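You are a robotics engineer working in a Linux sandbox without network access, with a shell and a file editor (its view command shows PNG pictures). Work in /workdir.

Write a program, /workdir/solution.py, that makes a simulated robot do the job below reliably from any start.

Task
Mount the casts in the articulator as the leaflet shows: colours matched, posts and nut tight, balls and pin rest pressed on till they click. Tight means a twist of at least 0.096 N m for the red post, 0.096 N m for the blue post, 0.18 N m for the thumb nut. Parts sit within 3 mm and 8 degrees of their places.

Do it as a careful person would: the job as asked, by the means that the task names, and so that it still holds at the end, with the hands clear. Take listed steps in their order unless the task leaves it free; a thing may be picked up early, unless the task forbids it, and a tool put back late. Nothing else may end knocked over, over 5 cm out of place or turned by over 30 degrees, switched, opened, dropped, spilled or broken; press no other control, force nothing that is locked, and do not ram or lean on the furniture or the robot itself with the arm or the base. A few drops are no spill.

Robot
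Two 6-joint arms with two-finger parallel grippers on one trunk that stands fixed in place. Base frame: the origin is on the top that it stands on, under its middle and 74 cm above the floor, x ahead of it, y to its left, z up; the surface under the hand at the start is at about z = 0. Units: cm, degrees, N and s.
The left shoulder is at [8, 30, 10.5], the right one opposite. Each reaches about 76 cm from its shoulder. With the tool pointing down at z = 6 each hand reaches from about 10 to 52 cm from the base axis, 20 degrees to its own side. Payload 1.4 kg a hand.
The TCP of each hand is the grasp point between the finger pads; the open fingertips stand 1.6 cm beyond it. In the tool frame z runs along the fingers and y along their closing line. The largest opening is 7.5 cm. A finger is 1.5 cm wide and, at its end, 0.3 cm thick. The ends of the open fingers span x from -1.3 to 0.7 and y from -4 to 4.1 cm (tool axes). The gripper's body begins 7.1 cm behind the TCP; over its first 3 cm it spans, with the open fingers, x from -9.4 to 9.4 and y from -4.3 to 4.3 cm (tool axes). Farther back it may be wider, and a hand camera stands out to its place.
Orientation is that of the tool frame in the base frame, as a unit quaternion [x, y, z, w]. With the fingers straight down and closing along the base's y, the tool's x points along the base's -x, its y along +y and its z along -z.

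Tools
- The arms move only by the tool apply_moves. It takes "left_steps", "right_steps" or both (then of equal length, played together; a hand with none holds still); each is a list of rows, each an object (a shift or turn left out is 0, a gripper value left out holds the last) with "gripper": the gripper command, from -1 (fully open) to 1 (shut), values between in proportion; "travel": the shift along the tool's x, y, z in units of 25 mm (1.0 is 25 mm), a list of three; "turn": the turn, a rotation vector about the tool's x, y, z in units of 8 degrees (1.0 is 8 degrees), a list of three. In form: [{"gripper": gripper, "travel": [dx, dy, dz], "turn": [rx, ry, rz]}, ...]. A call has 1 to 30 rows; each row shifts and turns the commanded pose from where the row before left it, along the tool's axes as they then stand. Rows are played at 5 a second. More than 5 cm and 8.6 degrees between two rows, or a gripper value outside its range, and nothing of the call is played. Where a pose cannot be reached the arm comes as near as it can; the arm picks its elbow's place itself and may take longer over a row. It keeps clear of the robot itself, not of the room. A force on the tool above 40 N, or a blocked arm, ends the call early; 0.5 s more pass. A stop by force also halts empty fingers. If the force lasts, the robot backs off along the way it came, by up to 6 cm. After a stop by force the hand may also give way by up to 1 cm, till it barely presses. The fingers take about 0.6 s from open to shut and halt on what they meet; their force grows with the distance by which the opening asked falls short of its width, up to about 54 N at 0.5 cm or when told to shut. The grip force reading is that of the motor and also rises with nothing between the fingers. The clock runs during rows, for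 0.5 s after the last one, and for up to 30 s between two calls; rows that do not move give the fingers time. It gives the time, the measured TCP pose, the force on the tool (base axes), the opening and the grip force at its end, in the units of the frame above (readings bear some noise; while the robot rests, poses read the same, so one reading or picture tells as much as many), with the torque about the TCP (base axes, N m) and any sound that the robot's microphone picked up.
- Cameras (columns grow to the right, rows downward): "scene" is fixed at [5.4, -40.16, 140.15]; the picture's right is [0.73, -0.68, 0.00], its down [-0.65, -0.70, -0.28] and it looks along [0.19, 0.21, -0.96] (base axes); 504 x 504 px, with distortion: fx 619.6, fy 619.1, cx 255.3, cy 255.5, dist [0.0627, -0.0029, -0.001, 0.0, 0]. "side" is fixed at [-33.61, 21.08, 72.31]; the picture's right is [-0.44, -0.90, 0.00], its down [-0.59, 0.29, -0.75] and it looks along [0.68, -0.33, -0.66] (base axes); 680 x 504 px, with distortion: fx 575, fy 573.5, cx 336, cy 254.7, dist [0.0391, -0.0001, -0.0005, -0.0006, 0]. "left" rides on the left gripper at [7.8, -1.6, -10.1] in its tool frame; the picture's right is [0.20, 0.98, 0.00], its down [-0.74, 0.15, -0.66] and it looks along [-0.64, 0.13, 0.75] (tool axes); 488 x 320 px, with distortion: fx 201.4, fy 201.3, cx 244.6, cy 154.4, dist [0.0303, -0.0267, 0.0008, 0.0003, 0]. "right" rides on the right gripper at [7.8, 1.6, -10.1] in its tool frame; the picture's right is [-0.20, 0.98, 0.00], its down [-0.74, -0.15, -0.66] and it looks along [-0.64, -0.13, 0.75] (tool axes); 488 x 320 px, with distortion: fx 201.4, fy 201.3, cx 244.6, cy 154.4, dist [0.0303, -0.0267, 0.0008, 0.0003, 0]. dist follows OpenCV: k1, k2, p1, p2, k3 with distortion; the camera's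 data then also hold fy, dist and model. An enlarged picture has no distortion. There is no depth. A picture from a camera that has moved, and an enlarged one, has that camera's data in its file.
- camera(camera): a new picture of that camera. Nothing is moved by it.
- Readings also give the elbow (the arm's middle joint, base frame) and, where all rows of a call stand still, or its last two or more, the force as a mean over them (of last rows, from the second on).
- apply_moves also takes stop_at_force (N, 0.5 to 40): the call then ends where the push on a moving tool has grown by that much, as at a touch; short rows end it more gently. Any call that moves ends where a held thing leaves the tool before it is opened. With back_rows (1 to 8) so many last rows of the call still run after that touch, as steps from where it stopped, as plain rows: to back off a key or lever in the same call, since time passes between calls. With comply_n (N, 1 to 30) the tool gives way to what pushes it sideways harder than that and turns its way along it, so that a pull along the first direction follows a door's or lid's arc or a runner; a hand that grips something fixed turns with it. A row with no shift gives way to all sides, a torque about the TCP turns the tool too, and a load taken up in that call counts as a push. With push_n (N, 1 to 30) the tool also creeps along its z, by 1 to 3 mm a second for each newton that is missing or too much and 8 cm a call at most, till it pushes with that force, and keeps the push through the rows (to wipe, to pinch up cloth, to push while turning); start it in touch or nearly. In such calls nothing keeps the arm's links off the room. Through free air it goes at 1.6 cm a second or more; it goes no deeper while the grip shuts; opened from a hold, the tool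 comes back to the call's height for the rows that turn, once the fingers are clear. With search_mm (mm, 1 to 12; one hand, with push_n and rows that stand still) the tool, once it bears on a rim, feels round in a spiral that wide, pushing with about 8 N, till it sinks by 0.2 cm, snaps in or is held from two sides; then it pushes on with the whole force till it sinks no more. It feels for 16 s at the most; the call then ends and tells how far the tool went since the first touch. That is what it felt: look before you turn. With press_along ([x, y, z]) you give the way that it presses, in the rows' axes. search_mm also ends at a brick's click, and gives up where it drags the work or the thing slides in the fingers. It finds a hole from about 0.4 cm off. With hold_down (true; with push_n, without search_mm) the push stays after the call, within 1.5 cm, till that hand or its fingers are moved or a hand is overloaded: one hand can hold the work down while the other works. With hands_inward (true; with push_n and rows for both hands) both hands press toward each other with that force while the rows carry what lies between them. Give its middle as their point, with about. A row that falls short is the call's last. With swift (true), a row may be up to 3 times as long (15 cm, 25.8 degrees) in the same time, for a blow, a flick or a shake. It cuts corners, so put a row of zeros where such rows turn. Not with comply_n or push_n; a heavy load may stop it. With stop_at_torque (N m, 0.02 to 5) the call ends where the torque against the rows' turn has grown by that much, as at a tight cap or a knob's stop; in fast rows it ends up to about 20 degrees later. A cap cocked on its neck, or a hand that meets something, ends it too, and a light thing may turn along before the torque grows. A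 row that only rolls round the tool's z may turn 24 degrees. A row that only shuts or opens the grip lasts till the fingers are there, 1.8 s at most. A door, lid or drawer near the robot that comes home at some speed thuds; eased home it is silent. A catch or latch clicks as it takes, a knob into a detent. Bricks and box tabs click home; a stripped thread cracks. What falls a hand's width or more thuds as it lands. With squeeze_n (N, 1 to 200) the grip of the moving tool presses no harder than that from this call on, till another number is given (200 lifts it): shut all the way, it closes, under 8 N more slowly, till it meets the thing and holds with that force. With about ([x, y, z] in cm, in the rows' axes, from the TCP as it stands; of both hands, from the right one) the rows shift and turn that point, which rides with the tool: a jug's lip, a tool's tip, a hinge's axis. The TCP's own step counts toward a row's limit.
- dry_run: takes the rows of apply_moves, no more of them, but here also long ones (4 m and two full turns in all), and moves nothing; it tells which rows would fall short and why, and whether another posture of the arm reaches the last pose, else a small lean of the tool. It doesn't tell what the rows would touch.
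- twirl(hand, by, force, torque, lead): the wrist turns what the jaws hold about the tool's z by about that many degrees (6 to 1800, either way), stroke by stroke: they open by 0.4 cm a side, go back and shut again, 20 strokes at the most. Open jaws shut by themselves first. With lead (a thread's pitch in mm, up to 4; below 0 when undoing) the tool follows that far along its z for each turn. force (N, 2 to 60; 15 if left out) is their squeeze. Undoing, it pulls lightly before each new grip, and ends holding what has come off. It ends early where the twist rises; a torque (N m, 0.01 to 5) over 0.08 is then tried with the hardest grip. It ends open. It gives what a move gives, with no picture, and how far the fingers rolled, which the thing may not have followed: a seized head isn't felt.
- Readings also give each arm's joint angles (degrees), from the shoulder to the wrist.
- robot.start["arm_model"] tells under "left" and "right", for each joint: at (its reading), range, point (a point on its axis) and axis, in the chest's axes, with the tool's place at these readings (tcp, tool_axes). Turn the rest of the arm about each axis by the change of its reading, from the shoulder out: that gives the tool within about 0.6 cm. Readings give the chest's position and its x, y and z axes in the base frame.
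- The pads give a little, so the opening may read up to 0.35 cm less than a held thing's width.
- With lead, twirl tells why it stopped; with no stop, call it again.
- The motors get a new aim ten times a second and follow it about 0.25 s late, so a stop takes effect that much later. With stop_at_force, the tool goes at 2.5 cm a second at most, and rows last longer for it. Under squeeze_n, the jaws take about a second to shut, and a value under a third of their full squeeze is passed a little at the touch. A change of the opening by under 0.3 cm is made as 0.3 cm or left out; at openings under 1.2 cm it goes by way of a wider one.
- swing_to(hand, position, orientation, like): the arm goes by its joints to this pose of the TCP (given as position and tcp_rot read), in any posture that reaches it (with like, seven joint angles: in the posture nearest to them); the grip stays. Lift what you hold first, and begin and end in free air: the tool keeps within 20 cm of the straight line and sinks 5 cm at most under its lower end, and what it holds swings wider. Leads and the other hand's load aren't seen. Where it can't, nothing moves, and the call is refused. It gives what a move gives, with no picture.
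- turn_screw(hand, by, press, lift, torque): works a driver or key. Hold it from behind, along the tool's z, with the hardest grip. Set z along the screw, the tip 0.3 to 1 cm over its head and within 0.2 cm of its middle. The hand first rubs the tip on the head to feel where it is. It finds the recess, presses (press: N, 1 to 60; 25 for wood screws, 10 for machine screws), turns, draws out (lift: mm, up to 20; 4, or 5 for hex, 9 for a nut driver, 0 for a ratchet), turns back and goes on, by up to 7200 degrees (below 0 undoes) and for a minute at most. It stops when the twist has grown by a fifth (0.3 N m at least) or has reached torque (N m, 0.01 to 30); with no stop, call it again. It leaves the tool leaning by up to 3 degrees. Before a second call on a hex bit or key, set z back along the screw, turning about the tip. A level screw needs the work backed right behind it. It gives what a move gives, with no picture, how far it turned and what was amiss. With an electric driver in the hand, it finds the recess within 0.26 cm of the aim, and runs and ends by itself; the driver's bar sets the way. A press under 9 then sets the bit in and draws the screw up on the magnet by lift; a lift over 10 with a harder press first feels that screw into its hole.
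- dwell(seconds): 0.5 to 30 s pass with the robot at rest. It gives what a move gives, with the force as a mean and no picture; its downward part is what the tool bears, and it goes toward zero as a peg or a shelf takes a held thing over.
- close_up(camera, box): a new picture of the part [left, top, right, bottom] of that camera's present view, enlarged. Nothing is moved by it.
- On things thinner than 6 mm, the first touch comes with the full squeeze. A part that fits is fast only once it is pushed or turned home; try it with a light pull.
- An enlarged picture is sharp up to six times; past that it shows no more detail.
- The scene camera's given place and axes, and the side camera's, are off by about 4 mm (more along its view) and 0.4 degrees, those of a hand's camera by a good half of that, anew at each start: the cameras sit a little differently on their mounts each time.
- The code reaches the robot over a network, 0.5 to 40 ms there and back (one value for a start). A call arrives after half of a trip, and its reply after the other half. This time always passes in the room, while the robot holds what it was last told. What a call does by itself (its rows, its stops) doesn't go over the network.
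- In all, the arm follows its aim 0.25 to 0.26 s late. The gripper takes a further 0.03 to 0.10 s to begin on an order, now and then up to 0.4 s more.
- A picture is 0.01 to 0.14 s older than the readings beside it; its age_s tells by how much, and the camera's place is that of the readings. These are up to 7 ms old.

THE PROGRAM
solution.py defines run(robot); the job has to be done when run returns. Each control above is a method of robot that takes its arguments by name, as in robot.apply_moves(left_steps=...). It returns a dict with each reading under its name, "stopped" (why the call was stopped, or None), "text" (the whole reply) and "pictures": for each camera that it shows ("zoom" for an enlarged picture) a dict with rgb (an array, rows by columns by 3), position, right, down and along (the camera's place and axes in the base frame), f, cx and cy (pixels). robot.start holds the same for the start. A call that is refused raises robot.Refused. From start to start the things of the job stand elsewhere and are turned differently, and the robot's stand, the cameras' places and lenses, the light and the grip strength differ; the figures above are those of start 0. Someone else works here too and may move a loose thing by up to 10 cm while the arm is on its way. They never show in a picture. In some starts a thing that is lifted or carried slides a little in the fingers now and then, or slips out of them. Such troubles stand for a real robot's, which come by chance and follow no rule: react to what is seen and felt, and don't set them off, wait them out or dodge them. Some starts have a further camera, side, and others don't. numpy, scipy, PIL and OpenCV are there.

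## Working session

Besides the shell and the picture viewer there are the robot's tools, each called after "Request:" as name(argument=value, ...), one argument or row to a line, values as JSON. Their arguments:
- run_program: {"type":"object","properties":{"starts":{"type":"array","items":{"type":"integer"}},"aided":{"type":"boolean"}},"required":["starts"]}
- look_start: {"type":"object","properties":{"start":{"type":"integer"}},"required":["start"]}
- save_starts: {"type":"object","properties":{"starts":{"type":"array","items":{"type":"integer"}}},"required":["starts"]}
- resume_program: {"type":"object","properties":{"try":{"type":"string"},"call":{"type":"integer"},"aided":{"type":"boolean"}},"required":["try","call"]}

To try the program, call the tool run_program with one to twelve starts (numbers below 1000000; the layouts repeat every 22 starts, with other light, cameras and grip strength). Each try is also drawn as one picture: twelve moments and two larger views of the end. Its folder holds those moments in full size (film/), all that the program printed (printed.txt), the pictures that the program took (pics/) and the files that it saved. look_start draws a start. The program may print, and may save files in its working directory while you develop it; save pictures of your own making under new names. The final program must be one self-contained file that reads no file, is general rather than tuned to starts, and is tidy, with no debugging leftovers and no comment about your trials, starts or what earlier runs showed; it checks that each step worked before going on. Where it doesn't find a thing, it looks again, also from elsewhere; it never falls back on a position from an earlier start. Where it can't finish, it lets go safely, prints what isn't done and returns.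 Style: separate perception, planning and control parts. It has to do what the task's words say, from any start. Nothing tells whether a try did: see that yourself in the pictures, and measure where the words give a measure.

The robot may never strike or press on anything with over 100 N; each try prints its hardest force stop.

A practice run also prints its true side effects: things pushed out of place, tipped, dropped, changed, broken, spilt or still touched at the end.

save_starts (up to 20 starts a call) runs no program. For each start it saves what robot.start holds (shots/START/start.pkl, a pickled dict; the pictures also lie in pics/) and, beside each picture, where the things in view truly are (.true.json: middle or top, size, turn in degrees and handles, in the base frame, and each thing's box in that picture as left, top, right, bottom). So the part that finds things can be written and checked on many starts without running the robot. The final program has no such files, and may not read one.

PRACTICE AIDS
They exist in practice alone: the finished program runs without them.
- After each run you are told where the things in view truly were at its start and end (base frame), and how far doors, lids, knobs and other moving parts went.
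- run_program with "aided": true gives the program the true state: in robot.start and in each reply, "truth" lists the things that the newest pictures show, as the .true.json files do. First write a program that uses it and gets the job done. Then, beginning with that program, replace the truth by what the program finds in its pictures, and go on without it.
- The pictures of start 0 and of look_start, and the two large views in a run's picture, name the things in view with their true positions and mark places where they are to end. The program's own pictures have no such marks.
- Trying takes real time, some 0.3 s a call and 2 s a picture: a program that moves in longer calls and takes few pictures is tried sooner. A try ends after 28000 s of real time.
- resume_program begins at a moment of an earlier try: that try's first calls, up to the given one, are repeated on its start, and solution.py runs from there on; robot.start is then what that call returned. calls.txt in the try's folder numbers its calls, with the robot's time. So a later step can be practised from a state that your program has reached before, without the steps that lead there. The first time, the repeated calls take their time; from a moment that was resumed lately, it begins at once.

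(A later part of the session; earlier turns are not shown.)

View /workdir/pics/m1.png

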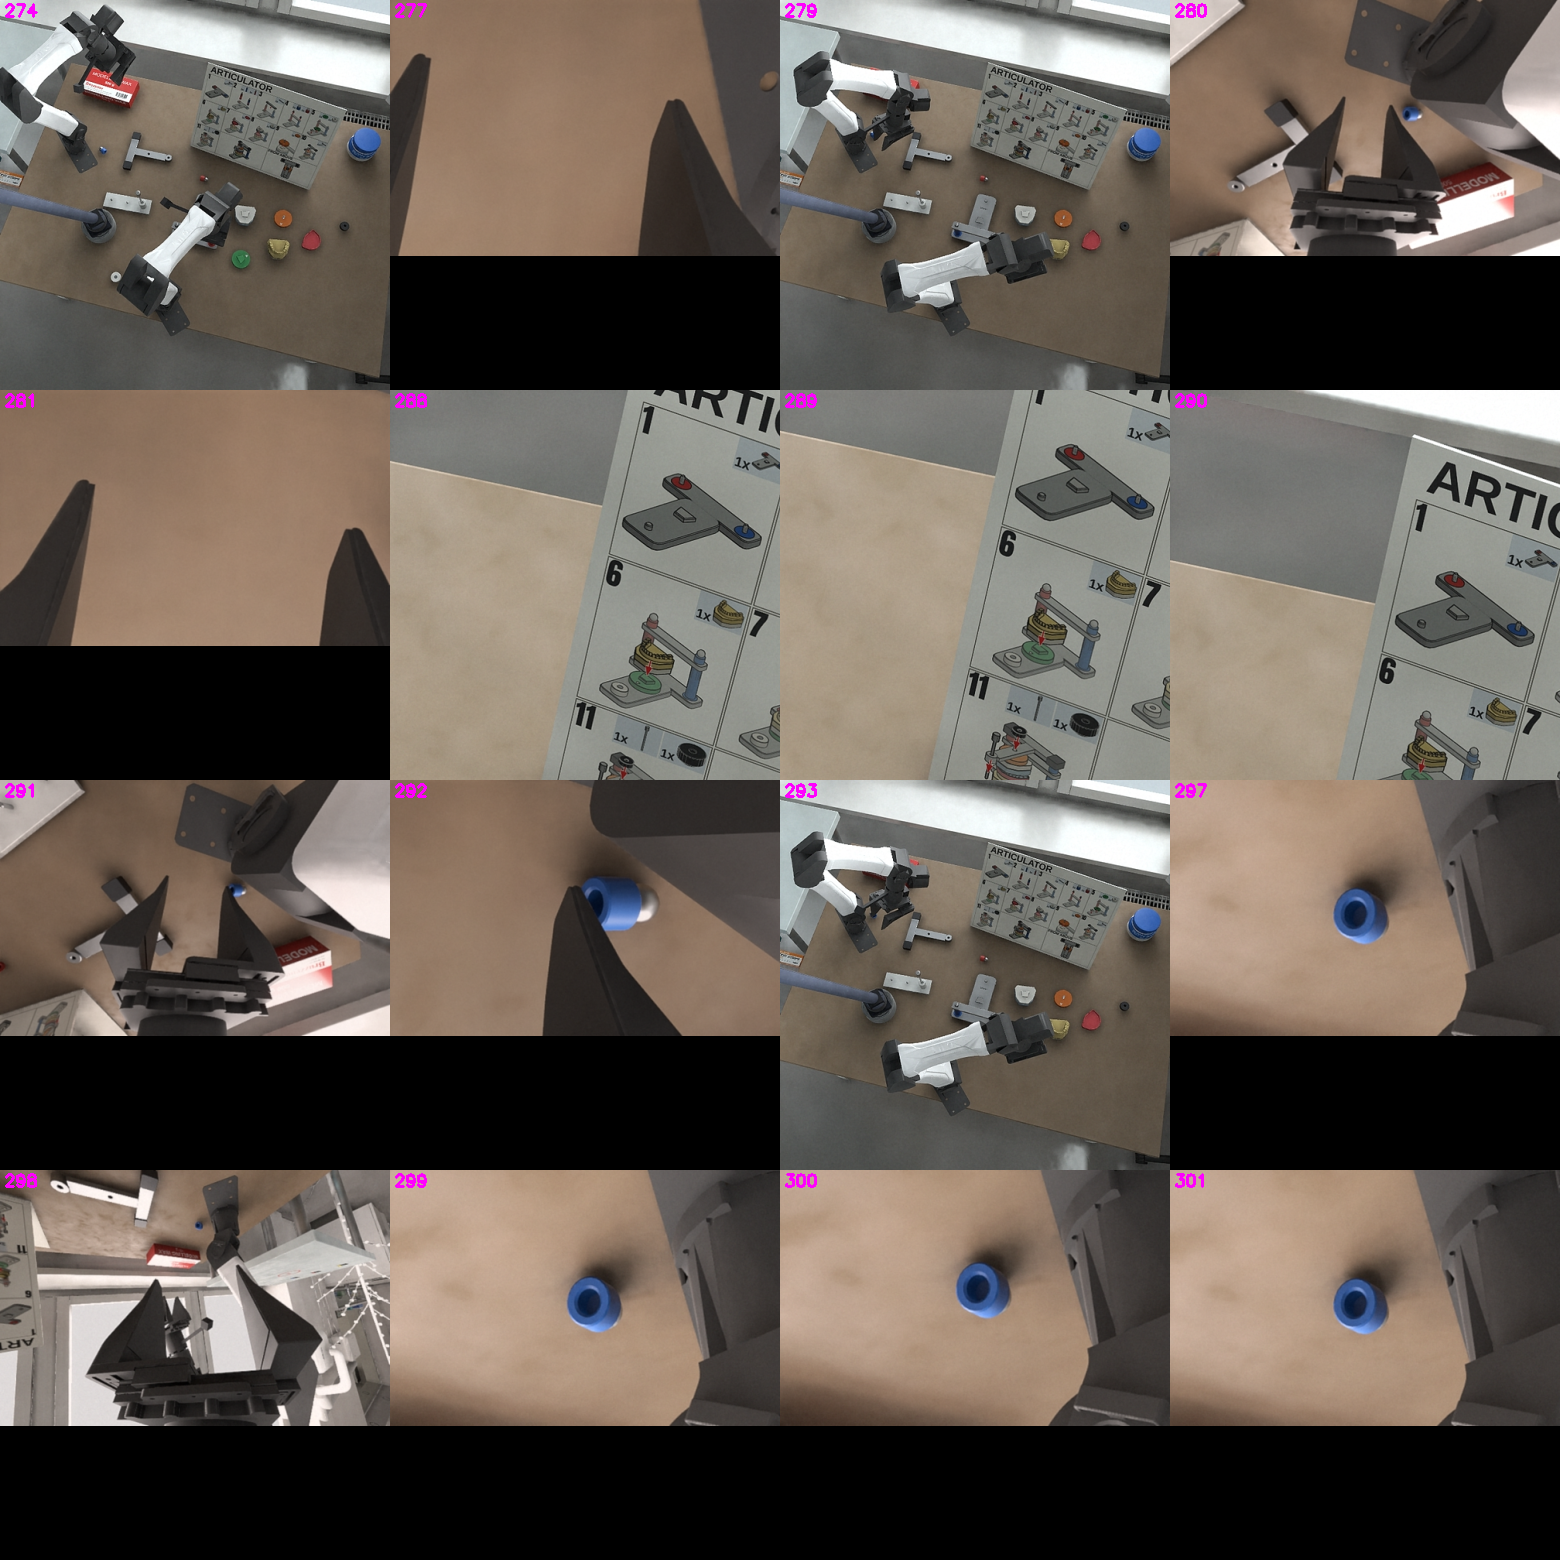

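```bash
cd /workdir && cmp solution.py solution_051.py && echo same && wc -l src/*.py && df -h /workdir | tail -1
```

```text
same
   120 src/a_geometry.py
   200 src/b_shapes.py
   110 src/b_things.py
   217 src/c_belief.py
   215 src/c_vision.py
   174 src/c_weyes.py
   504 src/c_xfinder.py
    95 src/d_kinematics.py
   175 src/e_room.py
   493 src/f_planner.py
    49 src/f_steps.py
   207 src/g_arm.py
   629 src/h_skills.py
   151 src/i_job.py
  3339 total
/dev/vda        252G   30G   52G  37% /
```

```bash
cd /workdir && cat src/f_planner.py
```

```text
# ======================================================================================
# Planning: grips and moves
# ======================================================================================

PAD = np.array([(x, 0, z) for z in np.arange(1.55, -1.6, -0.1)
                for x in np.arange(0.55, max(-1.5, 0.9 * z - 1.95), -0.1)])


@dataclass
class Grip:
    """A pose of the tool in a part's frame, the part's width between the pads, and a penalty.

    With a skew the hand comes turned about the upright, and the closing fingers turn the part.
    They also level it, as they always close along a level line.
    """
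    pose: np.ndarray
    width: float
    cost: float = 0.0
    spare: float = 1.3
    skew: float = 0.0

    @property
    def opening(self):
        return min(self.width + self.spare, FULL_OPENING)

    def on(self, T):
        """Where the tool goes for this grip on a part at the pose T."""
        tool = T @ self.pose
        levelling = turn_onto(tool[:3, 1], unit(tool[:3, 1] * (1, 1, 0)))
        return turned(tool, rot(self.skew * Z) @ levelling, tool[:3, 3])


def grips_at(centre, heights, width, yaws=(0,), tilts=range(-50, 51, 10), cost=0.0):
    """Grips whose pads close on an upright line of a part, between two heights.

    At yaw 0 they close along the part's y. A tilt turns the tool about its closing line.
    """
    out = []
    for tilt in tilts:
        lean = DOWN @ rot(tilt * DEG * Y)
        pad = PAD @ lean.T
        lift = heights[0] - pad[:, 2].min()
        ahead = -pad[pad[:, 2] + lift < heights[1] + 0.01, 0].mean() if tilt else 0.0
        out += [Grip(flat_pose(*centre, yaw * DEG) @ pose((ahead, 0, lift), lean), width, cost) for yaw in yaws]
    return out


def side_grips(heights, width):
    """Grips on a round part that lies on its side, with the fingertips just clear of the table."""
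    out = []
    for tilt in (45, 50, 55, 60, 70, 80, 90, 100, 110, 120, 130, 135):
        for side in (1, -1):
            lean = DOWN @ rot(side * tilt * DEG * Y)
            pad = PAD @ lean.T
            ahead = -side * (width / 2 - 0.2 - (-side * pad[:, 0]).max())
            touching = pad[np.abs(pad[:, 0] + ahead) < 0.1, 2]
            lift = max(np.mean(heights) - touching.mean(), (heights[0] - pad[:, 2].min()) if tilt < 90 else -np.inf)
            out.append(Grip(pose((ahead, 0, lift), lean), width, 0.3 if side > 0 else 0.8))
    return out


def end_grips(length):
    """Grips on both ends of a short round part that lies on its side."""
    lying = pose(length / 2 * Z, np.array([-Y, Z, -X]).T)
    return [Grip(lying @ grip.pose, length, 1.0) for grip in grips_at((0, 0), (-0.65, 0.5), length, both_ways(0))]


def tip_presses(centre, radius):
    """Poses in which the nearly shut fingertips bear on a ball, or with radius 0 on a flat top."""
    out = []
    for tilt in range(-20, 21, 5):
        lean = DOWN @ rot(tilt * DEG * Y)
        tip = (-0.5 * np.sign(tilt) * (radius == 0), 0, 1.55 + 0.9 * radius)
        out.append(Grip(pose(centre - lean @ tip, lean), 0.0, abs(tilt) / 10, 0.6))
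    return out


def both_ways(*yaws):
    return [yaw + half for yaw in yaws for half in (0, 180)]


def cast_grips(heights):
    return grips_at((0, 0), heights, 5.6, both_ways(0)) + grips_at((0, 1.4), heights, 6.65, both_ways(90), cost=0.5)


def outline_grips(outline, heights):
    """Grips across a flat part, at all the yaws at which its two farthest ends lie opposite each other."""
    out = []
    for yaw in range(0, 360, 10):
        turn = rot(yaw * DEG * Z)[:2, :2]
        seen = outline @ turn
        ends = np.array([np.average(seen, 0, np.exp(side * seen[:, 1] / 0.1)) for side in (1, -1)])
        offset, width = np.ptp(ends, axis=0)
        if offset < 1.3:
            out += grips_at(turn @ ends.mean(0), heights, width, [yaw], cost=0.5 + offset)
    return out


ANY_YAW = range(0, 360, 15)
GRIPS = {
    "base": grips_at((0, 0.5), (0.5, 1.5), 6.4, both_ways(90))
    + grips_at((0, -4), (0.5, 1.5), 6.4, both_ways(90), cost=0.5),
    "red post": grips_at((0, 0), (4.2, 6.7), 1.8, tilts=range(-70, 71, 10)) + side_grips((4.2, 6.7), 1.8),
    "beam": grips_at((0, 0), (0.15, 1.0), 2.2),
    "red ball": grips_at((0, 0), (0.25, 1.3), 1.8) + side_grips((0.15, 1.3), 1.8),
    "green plate": grips_at((0, 0), (0.2, 1.0), 5.6, ANY_YAW),
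    "pin rest": grips_at((0, 0), (0.25, 1.2), 3.0),
    "lower cast": cast_grips((0.9, 2.3)),
    "wax bite": grips_at((0, -0.2), (0.15, 1.0), 5.1, both_ways(0))
    + grips_at((0, 1.0), (0.15, 1.0), 6.6, both_ways(90), cost=0.5),
    "upper cast": cast_grips((2.0, 3.7)),
    "upper arm": grips_at((0, 2.6), (0.45, 1.2), 2.4, both_ways(90)),
    "incisal pin": grips_at((0, 0), (10.0, 11.6), 1.4, tilts=range(-35, 16, 5))
    + grips_at((0, 0), (10.0, 11.6), 1.4, tilts=(-60, -50, -40, 30, 40, 50), cost=4) + side_grips((10.0, 11.6), 1.4),
    "thumb nut": grips_at((0, 0), (0.3, 1.6), 2.8),
}
GRIPS.update({"blue post": GRIPS["red post"], "blue ball": GRIPS["red ball"], "orange plate": GRIPS["green plate"]})
OFF_CENTRE_GRIPS = {
    "red ball": end_grips(2.58),
    "blue ball": end_grips(2.58),
    "upper arm": [g for x in (-2.7, 2.7) for g in grips_at((x, 5.78), (0.45, 1.2), 2.4, both_ways(0))],
    "beam": [g for x in (-3.5, 3.5) for g in grips_at((x, 0), (0.15, 1.0), 2.2)],
}
OUTLINE_GRIPS = {"lower cast": outline_grips(CAST, (0.9, 2.3)), "wax bite": outline_grips(BITE, (0.15, 1.0)),
                 "upper cast": outline_grips(CAST, (2.0, 3.7))}
SCREW_TILTS = 0, 5, -5, 10, -10, 20, -20, 30, -30, 40, -40, 50, -50
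SCREW_GRIPS = {name: grips_at((0, 0), heights, width, tilts=SCREW_TILTS) for name, heights, width in (
    ("red post", (4.2, 6.7), 1.8), ("blue post", (4.2, 6.7), 1.8), ("thumb nut", (0.3, 1.6), 2.8))}
PRESSES = {"red ball": tip_presses(1.88 * Z, 0.7), "blue ball": tip_presses(1.88 * Z, 0.7),
           "pin rest": tip_presses(1.2 * Z, 0)}


def alike(name, T):
    """The turns about its own z that leave a part at the pose T as it is; on its side, y ends level."""
    if name not in ROUND_PARTS:
        yaws = np.array([0, np.pi][:1 + (name == "beam")])
    elif lies(T):
        yaws = np.arctan2(T[2, 1], T[2, 0]) + np.array([0, np.pi])
    else:
        yaws = np.array(ANY_YAW) * DEG - yaw_of(T)
    return pose(rotation=rot(yaws[:, None] * Z))


def all_grips(name, T):
    """Every grip on a part at the pose T, also those that only serve to shift it."""
    skews = range(-30, 31, 10) if lies(T) or name not in ROUND_PARTS else [0]
    return OUTLINE_GRIPS.get(name) or [
        replace(g, pose=turn @ g.pose, skew=skew * DEG, spare=g.spare + abs(skew) / 20, cost=g.cost + abs(skew) / 10)
        for turn in alike(name, T) for g in GRIPS[name] + OFF_CENTRE_GRIPS.get(name, []) for skew in skews]


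def solid_box(solid, margin):
    """The centre, half sizes and corner radius of a box around a solid."""
    halves = np.ptp(solid.corners, axis=0) / 2
    corners = np.abs(solid.corners - solid.centre)[:, :2]
    rounding = max(r for r in np.linspace(0, halves[:2].min(), 9)
                   if norm(np.maximum(corners - halves[:2] + r, 0)).max() < r + 0.06)
    return solid.centre, halves + margin, rounding + margin


def box_balls(centre, halves, rounding):
    radius = max(halves.min(), 0.6)
    inner = np.maximum(halves - radius, 0)
    places = np.array(list(itertools.product(*(np.linspace(-h, h, int(np.ceil(h / radius)) + 1) for h in inner))))
    flat = np.maximum(np.abs(places[:, :2]) - halves[:2] + rounding, 0)
    excess = np.maximum(norm(flat) - max(rounding - radius, 0), 0) * (rounding > radius)
    places[:, :2] -= np.sign(places[:, :2]) * unit(flat) * excess[:, None]
    return np.c_[centre + places, np.full(len(places), radius)]


BOXES = {name: [solid_box(s, 0.4 * (name in SCENERY)) for s in shape.solids] for name, shape in SHAPES.items()}
BALLS = {name: np.vstack([box_balls(*box) for box in boxes]) for name, boxes in BOXES.items() if name not in SCENERY}


PARKINGS = np.array([(swing, -22, 106, 75, 90, 0) for swing in (-15, -30, -45)] + [(-60, 15, 80, 60, 90, 0)]) * DEG
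RAISED, STRETCHED = np.array([(-15, -22, 84, 75, 90, 0), (-15, 3, 60, 75, 90, 0)]) * DEG
LEANING = np.array([60, 45, 25, 55, 90, 0]) * DEG
CAUTIONS = 0.6, 0.1, -0.4
RELAY_COST = 3.0
MAST_BOXES = [(MAST_POSE @ pose(45 * Z), (2.6, 2.6, 45), 2.6),
              (pose(), (5.3, 5.3, 5), 5.3), (pose(), (4.3, 4.3, 11), 4.3)]
SIGHT_LINE = np.linspace((7.8, 0, -10, 0), (3.8, 0, -2.5, 0), 6)


@dataclass
class Leg:
    """One carry: the hand, its grip, the pose to put the part in, and whether that is its seat."""
    side: str
    grip: Grip
    goal: np.ndarray
    cost: float
    last: bool = False


class Planner:
    """Finds postures, routes and grips that keep clear of everything that is known."""

    def __init__(self, belief, finder):
        self.belief, self.finder, self.working = belief, finder, None
        self.passed = np.vstack([arm_balls(hand, side, joints, FULL_OPENING)
                                 for side, hand in belief.hands.items() for joints in (hand.joints, PARKINGS[0])])
        self.guards = {side: Guard(hand.chain, side) for side, hand in belief.hands.items()}
        self.caution, self.parking = CAUTIONS[0], PARKINGS[0]
        self.restless, self.random = 0.0, np.random.default_rng(0)

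    def somehow(self, *plans):
        """What one of these ways of planning finds, as cautiously and with the idle arm as little aside as will do."""
        for self.caution, plan, self.parking in itertools.product(CAUTIONS, plans, PARKINGS):
            found = plan()
            if found is not None:
                return found
        self.caution, self.parking = CAUTIONS[0], PARKINGS[0]
        return None

    def overhang(self, side, joints):
        """How far an arm sticks out beyond the table and where it has been; there is no telling what stands there."""
        known = Area(np.vstack([self.finder.table.corners, self.passed[:, :3]]))
        return -known.depth(arm_balls(self.belief.hands[side], side, joints, FULL_OPENING)).min(-1)

    def keeps_in(self, side, joints):
        return self.overhang(side, joints) < 2

    def parked(self, side):
        return self.parking if self.keeps_in(side, self.parking) else PARKINGS[0]

    def held(self, side):
        return [n for n in SHAPES if self.belief.root(n) == side]

    def load(self, side):
        """Balls that fill what a hand holds, in tool axes."""
        loads = [placed_balls(self.belief.frames[n].pose, BALLS[n]) for n in self.held(side)]
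        return np.vstack(loads) if loads else None

    def room(self, side, moved=None, parked=False):
        """What one arm has to keep clear of, now or once the other is parked; moved gives some things other poses."""
        known = self.belief.known(SHAPES)
        poses = {n: self.belief.pose(n) for n in known if self.belief.root(n) is None} | (moved or {})
        haunted = [(n, self.belief.pose(on) @ T) for (n, on), (T, _) in self.finder.haunts.items() if n not in known]
        boxes = [(T @ pose(centre), halves, rounding) for n, T in [*poses.items(), *haunted] if T is not None
                 for centre, halves, rounding in BOXES[n]]
        for other, hand in self.belief.hands.items():
            boxes += [(T @ pose(hand.chain.foot), (3.7, 10.1, 6.7), 0.1) for T in (np.eye(4), hand.footing)]
            if other != side:
                boxes.append((pose(hand.chain.foot + (0, 0, 7)), (5.5, 5.5, 8), 5.5))
                balls = arm_balls(hand, other, self.parked(other) if parked else hand.joints, FULL_OPENING)
                boxes += [(pose(b[:3]), (b[3] + 4,) * 3, b[3] + 4) for b in balls[balls[:, 3] > 0.75][::2]]
        return Room(boxes + MAST_BOXES)

    def clearance(self, side, room, joints, opening, load=None, table=0.0):
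        balls = arm_balls(self.belief.hands[side], side, joints, opening, load)
        balls[..., :LINK_BALLS, 3] += 0.4 + self.caution
        guard = self.guards[side].clearance(joints, opening) - self.caution
        return np.minimum(room.clearance(balls, table), guard)

    def route(self, side, goal, opening):
        """Postures that lead the arm, with what it holds, to the posture goal."""
        hand, room, load = self.belief.hands[side], self.room(side), self.load(side)
        if self.clearance(side, room, goal[None], opening, load)[0] < -0.5:
            raise Trouble(f"something is in the {side} arm's way")

        def draw(random):
            for reach in (0.15, 0.3, 0.5, 0.9, 1.3):
                low, high = np.minimum(hand.joints, goal) - reach, np.maximum(hand.joints, goal) + reach
                yield from hand.chain.within(random.uniform(low, high, (60, 6)), 3 * DEG)

        def anywhere(joints):
            return self.clearance(side, room, joints, opening, load)

        def over_table(joints):
            return np.minimum(anywhere(joints), 2.5 + allowed - self.overhang(side, joints))

        allowed = max(self.overhang(side, np.array([hand.joints, goal])).max() + 0.5, 2)
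        for clearance, margin in itertools.product((over_table, anywhere), (2.5, 1.2)):
            route = find_route(hand.joints, goal, clearance, draw, margin)
            if route is not None:
                return np.array(route)
        raise Trouble(f"the {side} arm finds no free way")

    def eased(self, side, T):
        """The posture for a pose, with the tool leaning outward as far as the wrist needs it."""
        hand = self.belief.hands[side]
        axis = unit(np.cross(T[:3, 3] - hand.chain.foot, Z))
        joints, slack = hand.joints_for(np.array([turned(T, rot(a * DEG * axis), T[:3, 3]) for a in range(0, 50, 3)]))
        return joints[np.argmax(slack >= min(slack.max(), 2 * DEG))] if slack.max() > 0 else None

    def over(self, side, T, height, opening):
        """A posture well over a pose; where the arm is not free there, a lower one, down to just over this height."""
        room, load = self.room(side), self.load(side)
        for more, needed in ((2.5, 0), (1.5, 0), (0.8, -0.5), (0.2, -0.5)):
            joints = self.eased(side, shifted(T, (height + more) * Z))
            if joints is not None and self.clearance(side, room, joints[None], opening, load)[0] > needed:
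                break
        return joints

    def tool_costs(self, side, tools, openings, room, lift):
        """How bad each pose of the tool is for a hand that comes to it from above; inf where it won't do."""
        hand = self.belief.hands[side]
        costs = np.full(len(tools), np.inf)
        use = np.flatnonzero(tools[:, 2, 2] < -0.2)
        if not len(use):
            return costs
        ways = [hand.joints_for(shifted(tools[use], height * Z)) for height in (0, lift)]
        slack = np.min([s for _, s in ways], 0)
        for opening in np.unique(openings[use][slack > 1.5 * DEG]):
            pick = np.flatnonzero((slack > 1.5 * DEG) & (openings[use] == opening))
            low, high = (q[pick] for q, _ in ways)
            free = self.clearance(side, room, low, opening, table=0.45)
            for share in (0.5, 1):
                still, lifted = free > 0.15, low + share * (high - low)
                if still.any():
                    free[still] = np.minimum(free[still], self.clearance(side, room, lifted[still], opening))
            hidden = 2 * (1.2 - room.clearance(placed_balls(tools[use[pick]], SIGHT_LINE), np.inf)).clip(0, 1.5)
            risk = 0.5 / free.clip(0.1) + 6 * DEG / slack[pick] + 0.6 * self.overhang(side, low).clip(0)
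            costs[use[pick]] = np.where(free > 0.15, risk + hidden, np.inf)
        return costs + np.arccos(-tools[:, 2, 2].clip(-1, 1)) / (40 * DEG)

    def grip_costs(self, side, name, grips, T, lift, among=None):
        """For each grip on a part at the pose T: how bad it is, and the best turn of it about the part."""
        turns = alike(name, T)
        among = np.arange(len(grips)) if among is None else np.flatnonzero(among)
        tools = T @ turns @ np.array([grips[k].pose for k in among])[:, None]
        openings = np.repeat([grips[k].opening for k in among], len(turns))
        costs = np.full((len(grips), len(turns)), np.inf)
        room = self.room(side, {name: T}, parked=True)
        costs[among] = self.tool_costs(side, tools.reshape(-1, 4, 4), openings, room, lift).reshape(len(among), -1)
        costs += self.restless * self.random.random(costs.shape[0])[:, None]
        return costs.min(1) + [g.cost / 2 for g in grips], turns[costs.argmin(1)]

    def viewpoint(self, side, target, roll, distance=10):
        """A free posture from which a hand's camera sees a point, with the tool rolled by that much."""
        hand, room = self.belief.hands[side], self.room(side, parked=True)
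        outward = np.arctan2(*(target - hand.chain.foot)[1::-1])
        for away, lean in itertools.product(distance + np.array([0, 4, 8, 14, 20]), (10, 20, 30, 0, 40, 50, -10)):
            R = rot(outward * Z) @ rot(-lean * DEG * Y) @ DOWN @ rot(roll * DEG * Z)
            joints, slack = hand.joints_for(pose(target - R @ (4.9 - 0.29 * away, 0, away), R))
            free = slack > 3 * DEG and self.clearance(side, room, joints[None], FULL_OPENING)[0] > 4
            if free and self.keeps_in(side, joints):
                return joints
        return None

    def aside(self, side, joints, opening):
        """A free posture like this one, but with the camera swung round the tool for a second view."""
        hand = self.belief.hands[side]
        rolls = np.outer(np.array([55, 45, 35]) * DEG, [1, -1]).ravel() * np.sign(hand.joints[5] - joints[5] + 1e-6)
        postures = joints + np.outer(rolls, np.eye(6)[5])
        free = self.clearance(side, self.room(side), postures, opening, self.load(side))
        fine = (free > 1.2) & (hand.chain.slack(postures) > 1.5 * DEG)
        return postures[fine.argmax()] if fine.any() else None

    def approach(self, name, grips):
        """The hand and the grip that come best to just over a part, or None."""
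        raised = [replace(g, pose=shifted(g.pose, 0.6 * Z)) for g in grips]
        ways = {side: self.grip_costs(side, name, raised, self.belief.pose(name), 0.5) for side in SIDES}
        side = min(SIDES, key=lambda s: ways[s][0].min() + self.change_cost(s))
        costs, turns = ways[side]
        k = costs.argmin()
        return (side, replace(grips[k], pose=turns[k] @ grips[k].pose)) if np.isfinite(costs[k]) else None

    def change_cost(self, side):
        return 0.0 if side == self.working else 0.5

    def sweep(self, name, T, grips):
        """The hand, the grip and the angle of the longest clockwise stroke that turns a part at T."""
        yaws = -np.arange(0, 720, 6) * DEG
        turns = pose(rotation=rot(yaws[:, None] * Z))
        strokes = []
        for side, grip in itertools.product(SIDES, grips):
            room = self.room(side, {name: T}, parked=True)
            costs = self.tool_costs(side, T @ turns[:60] @ grip.pose, np.full(60, grip.opening), room, 0.6)
            fine = np.tile(costs < 6, 2)
            for first in np.flatnonzero(fine[:60] & ~np.roll(fine, 1)[:60]):
                count = np.argmin(fine[first:])
                cost = costs[(first + np.arange(count)) % 60].mean() + self.change_cost(side)
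                worth = min(count, 34) * (1 - 0.12 * cost)
                first, count = first + max(count - 34, 0) // 2, min(count, 34)
                strokes.append((worth, side, replace(grip, pose=turns[first] @ grip.pose), (count - 1) * 6 * DEG))
        return max(strokes, key=lambda s: s[0])[1:] if strokes else None

    def handy_rests(self, name, T, sides, near):
        """For each of a few places that these hands reach well: the free poses in which a part at T may be left."""
        spots = grid_of([(8, -45), (52, 46)], 3.0)
        spots = spots[self.finder.table.depth(spots) > 5 + SHAPES[name].radius]
        rests = pose(level(spots, 0))[:, None] @ resting_poses(name, T)
        balls, free = placed_balls(rests.reshape(-1, 4, 4), BALLS[name]), np.inf
        awkward = 0.05 * norm(spots - near[:2]) + 0.5 * self.finder.unexplained(level(spots, 0))
        for side in sides:
            room, outward = self.room(side, {name: None}, True), spots - self.belief.hands[side].chain.foot[:2]
            free = np.minimum(free, room.clearance(balls, np.inf).reshape(len(spots), -1))
            tools = pose(level(spots, 3), rot(np.arctan2(*outward.T[::-1])[:, None] * Z) @ rot(-10 * DEG * Y) @ DOWN)
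            costs = self.tool_costs(side, tools, np.full(len(spots), 5.0), room, 3)
            awkward += (np.abs(norm(outward) - 34) + costs) / len(sides)
        order = np.argsort(awkward - 2 * free.mean(1))
        order = order[np.isfinite(awkward[order]) & (free[order].max(1) > 2)]
        return [rests[k][free[k] > 2] for k in order[spread_out(spots[order], 7, 6)]]

    def transfer(self, name, T, goal, lift, drop):
        """The first leg of a part's way from T to its goal: straight there, or onto the table for a new grip."""
        grips = GRIPS[name]
        takes = {side: self.grip_costs(side, name, grips, T, lift) for side in SIDES}
        gives = {side: self.grip_costs(side, name, grips, goal, drop) for side in SIDES}

        def leg(side, take, give, to):
            costs = take[0] + give[0]
            k = costs.argmin()
            grip = replace(grips[k], pose=take[1][k] @ grips[k].pose)
            return Leg(side, grip, to @ give[1][k] @ inverse(take[1][k]), costs[k], to is goal)

        plans = [[leg(side, takes[side], gives[side], goal)] for side in SIDES]

        def cost(plan):
            return sum(one.cost for one in plan) + RELAY_COST * (len(plan) - 1) + self.change_cost(plan[0].side)

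        def least(hands):
            return takes[hands[0]][0].min() + gives[hands[1]][0].min()

        for first, second in sorted(itertools.product(SIDES, SIDES), key=least):
            good_enough = least((first, second)) + RELAY_COST + 3
            if min(map(cost, plans)) <= good_enough:
                break
            for rests in self.handy_rests(name, T, {first, second}, goal[:3, 3]):
                if min(map(cost, plans)) <= good_enough:
                    break
                for rest in rests:
                    put = self.grip_costs(first, name, grips, rest, 1.5, np.isfinite(takes[first][0]))
                    if np.isfinite(put[0].min()):
                        again = self.grip_costs(second, name, grips, rest, 1.5, np.isfinite(gives[second][0]))
                        plans.append([leg(first, takes[first], put, rest), leg(second, again, gives[second], goal)])
        best = min(plans, key=cost)
        return best[0] if np.isfinite(cost(best)) else None

    def put_away(self, side, name, grip, fall=0.0):
        """Legs that take a part in this grip to handy places on the table, or so little over it; the best first."""
        T, room, legs = self.belief.pose(name), self.room(side, {name: None}, True), []
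        for rest in itertools.chain(*self.handy_rests(name, T, [side], T[:3, 3])):
            rests = rest @ alike(name, np.eye(4))
            tools = shifted(rests @ grip.pose, fall * Z)
            costs = self.tool_costs(side, tools, np.full(len(rests), grip.opening), room, 1.5)
            costs[np.abs(tools[:, 2, 1]) > 0.14] = np.inf
            legs.append(Leg(side, grip, rests[costs.argmin()], costs.min()))
        return sorted((leg for leg in legs if np.isfinite(leg.cost)), key=lambda leg: leg.cost)

    def bring_nearer(self, name, T, goal, lift, drop):
        """A leg that takes a part, by whatever grip reaches it, to a place from where it can go on; or None."""
        grips, own = all_grips(name, T), {name: None if name in OUTLINE_GRIPS else T}
        tools, openings = np.array([g.on(T) for g in grips]), np.array([g.opening for g in grips])
        costs = np.array([self.tool_costs(side, tools, openings, self.room(side, own, True), lift) for side in SIDES])
        costs += [g.cost + self.restless * self.random.random() for g in grips]
        best = zip(*np.unravel_index(np.argsort(costs, None)[:min(np.isfinite(costs).sum(), 3)], costs.shape))
        legs = (leg for hand, k in best for leg in self.put_away(SIDES[hand], name, grips[k])[:24:2])
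        return next((leg for leg in legs if self.transfer(name, leg.goal, goal, 1.5, drop)), None)

    def room_for_posts(self):
        """Where a stud is too near an arm's foot to screw a post on: a leg that slides the base a little. Else None."""
        T, feet = self.belief.pose("base"), np.array([hand.chain.foot for hand in self.belief.hands.values()])

        def room_at(B):
            return norm(carry(B, np.array([step.seat for step in STEPS[:2]]))[:, None] - feet).min()

        if room_at(T) > 12.5:
            return None
        middle, room = point(T, SHAPES["base"].centre), self.room("left", {"base": None}, True)
        goals = [shifted(turned(T, rot(yaw * DEG * Z), middle), shift)
                 for shift in level(np.vstack([circle(3.4)[::2], circle(2)[::5]]), 0) for yaw in range(-18, 19, 6)]
        for margin, goal in itertools.product((0.8, 0.3, -0.3), sorted(goals, key=room_at, reverse=True)[:40]):
            if room.clearance(placed_balls(between(T, goal, (0.5, 1)), BALLS["base"]), np.inf).min() > margin:
                leg = self.somehow(lambda: self.transfer("base", T, goal, 1.5, 1.5))
                if leg and leg.last:
                    return leg
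        return None

    def next_leg(self, step, seat):
        task = step.name, self.belief.pose(step.name), seat, step.lift, step.entry + 0.7
        return self.somehow(lambda: self.transfer(*task), lambda: self.bring_nearer(*task))


def spread_out(spots, apart, count):
    """The numbers of the first few spots that lie this far apart."""
    out = []
    for k, spot in enumerate(spots):
        if len(out) < count and (norm(spots[out] - spot) >= apart).all():
            out.append(k)
    return out


def resting_poses(name, T):
    """The poses in which a part that is now at T may be left on the table, with its middle over the origin."""
    yaws = np.arange(0, 360, 45) * DEG
    count = 0 if name == "incisal pin" else 1 if name in ROUND_PARTS else 4 if name == "beam" else 8
    standing = [flat_pose(0, 0, yaw) for yaw in yaws[:count]]
    may_lie = name == "incisal pin" or "ball" in name or lies(T) and name in ROUND_PARTS
    return np.array(standing + [lying_pose(name, 0, 0, yaw) for yaw in yaws if may_lie])
```

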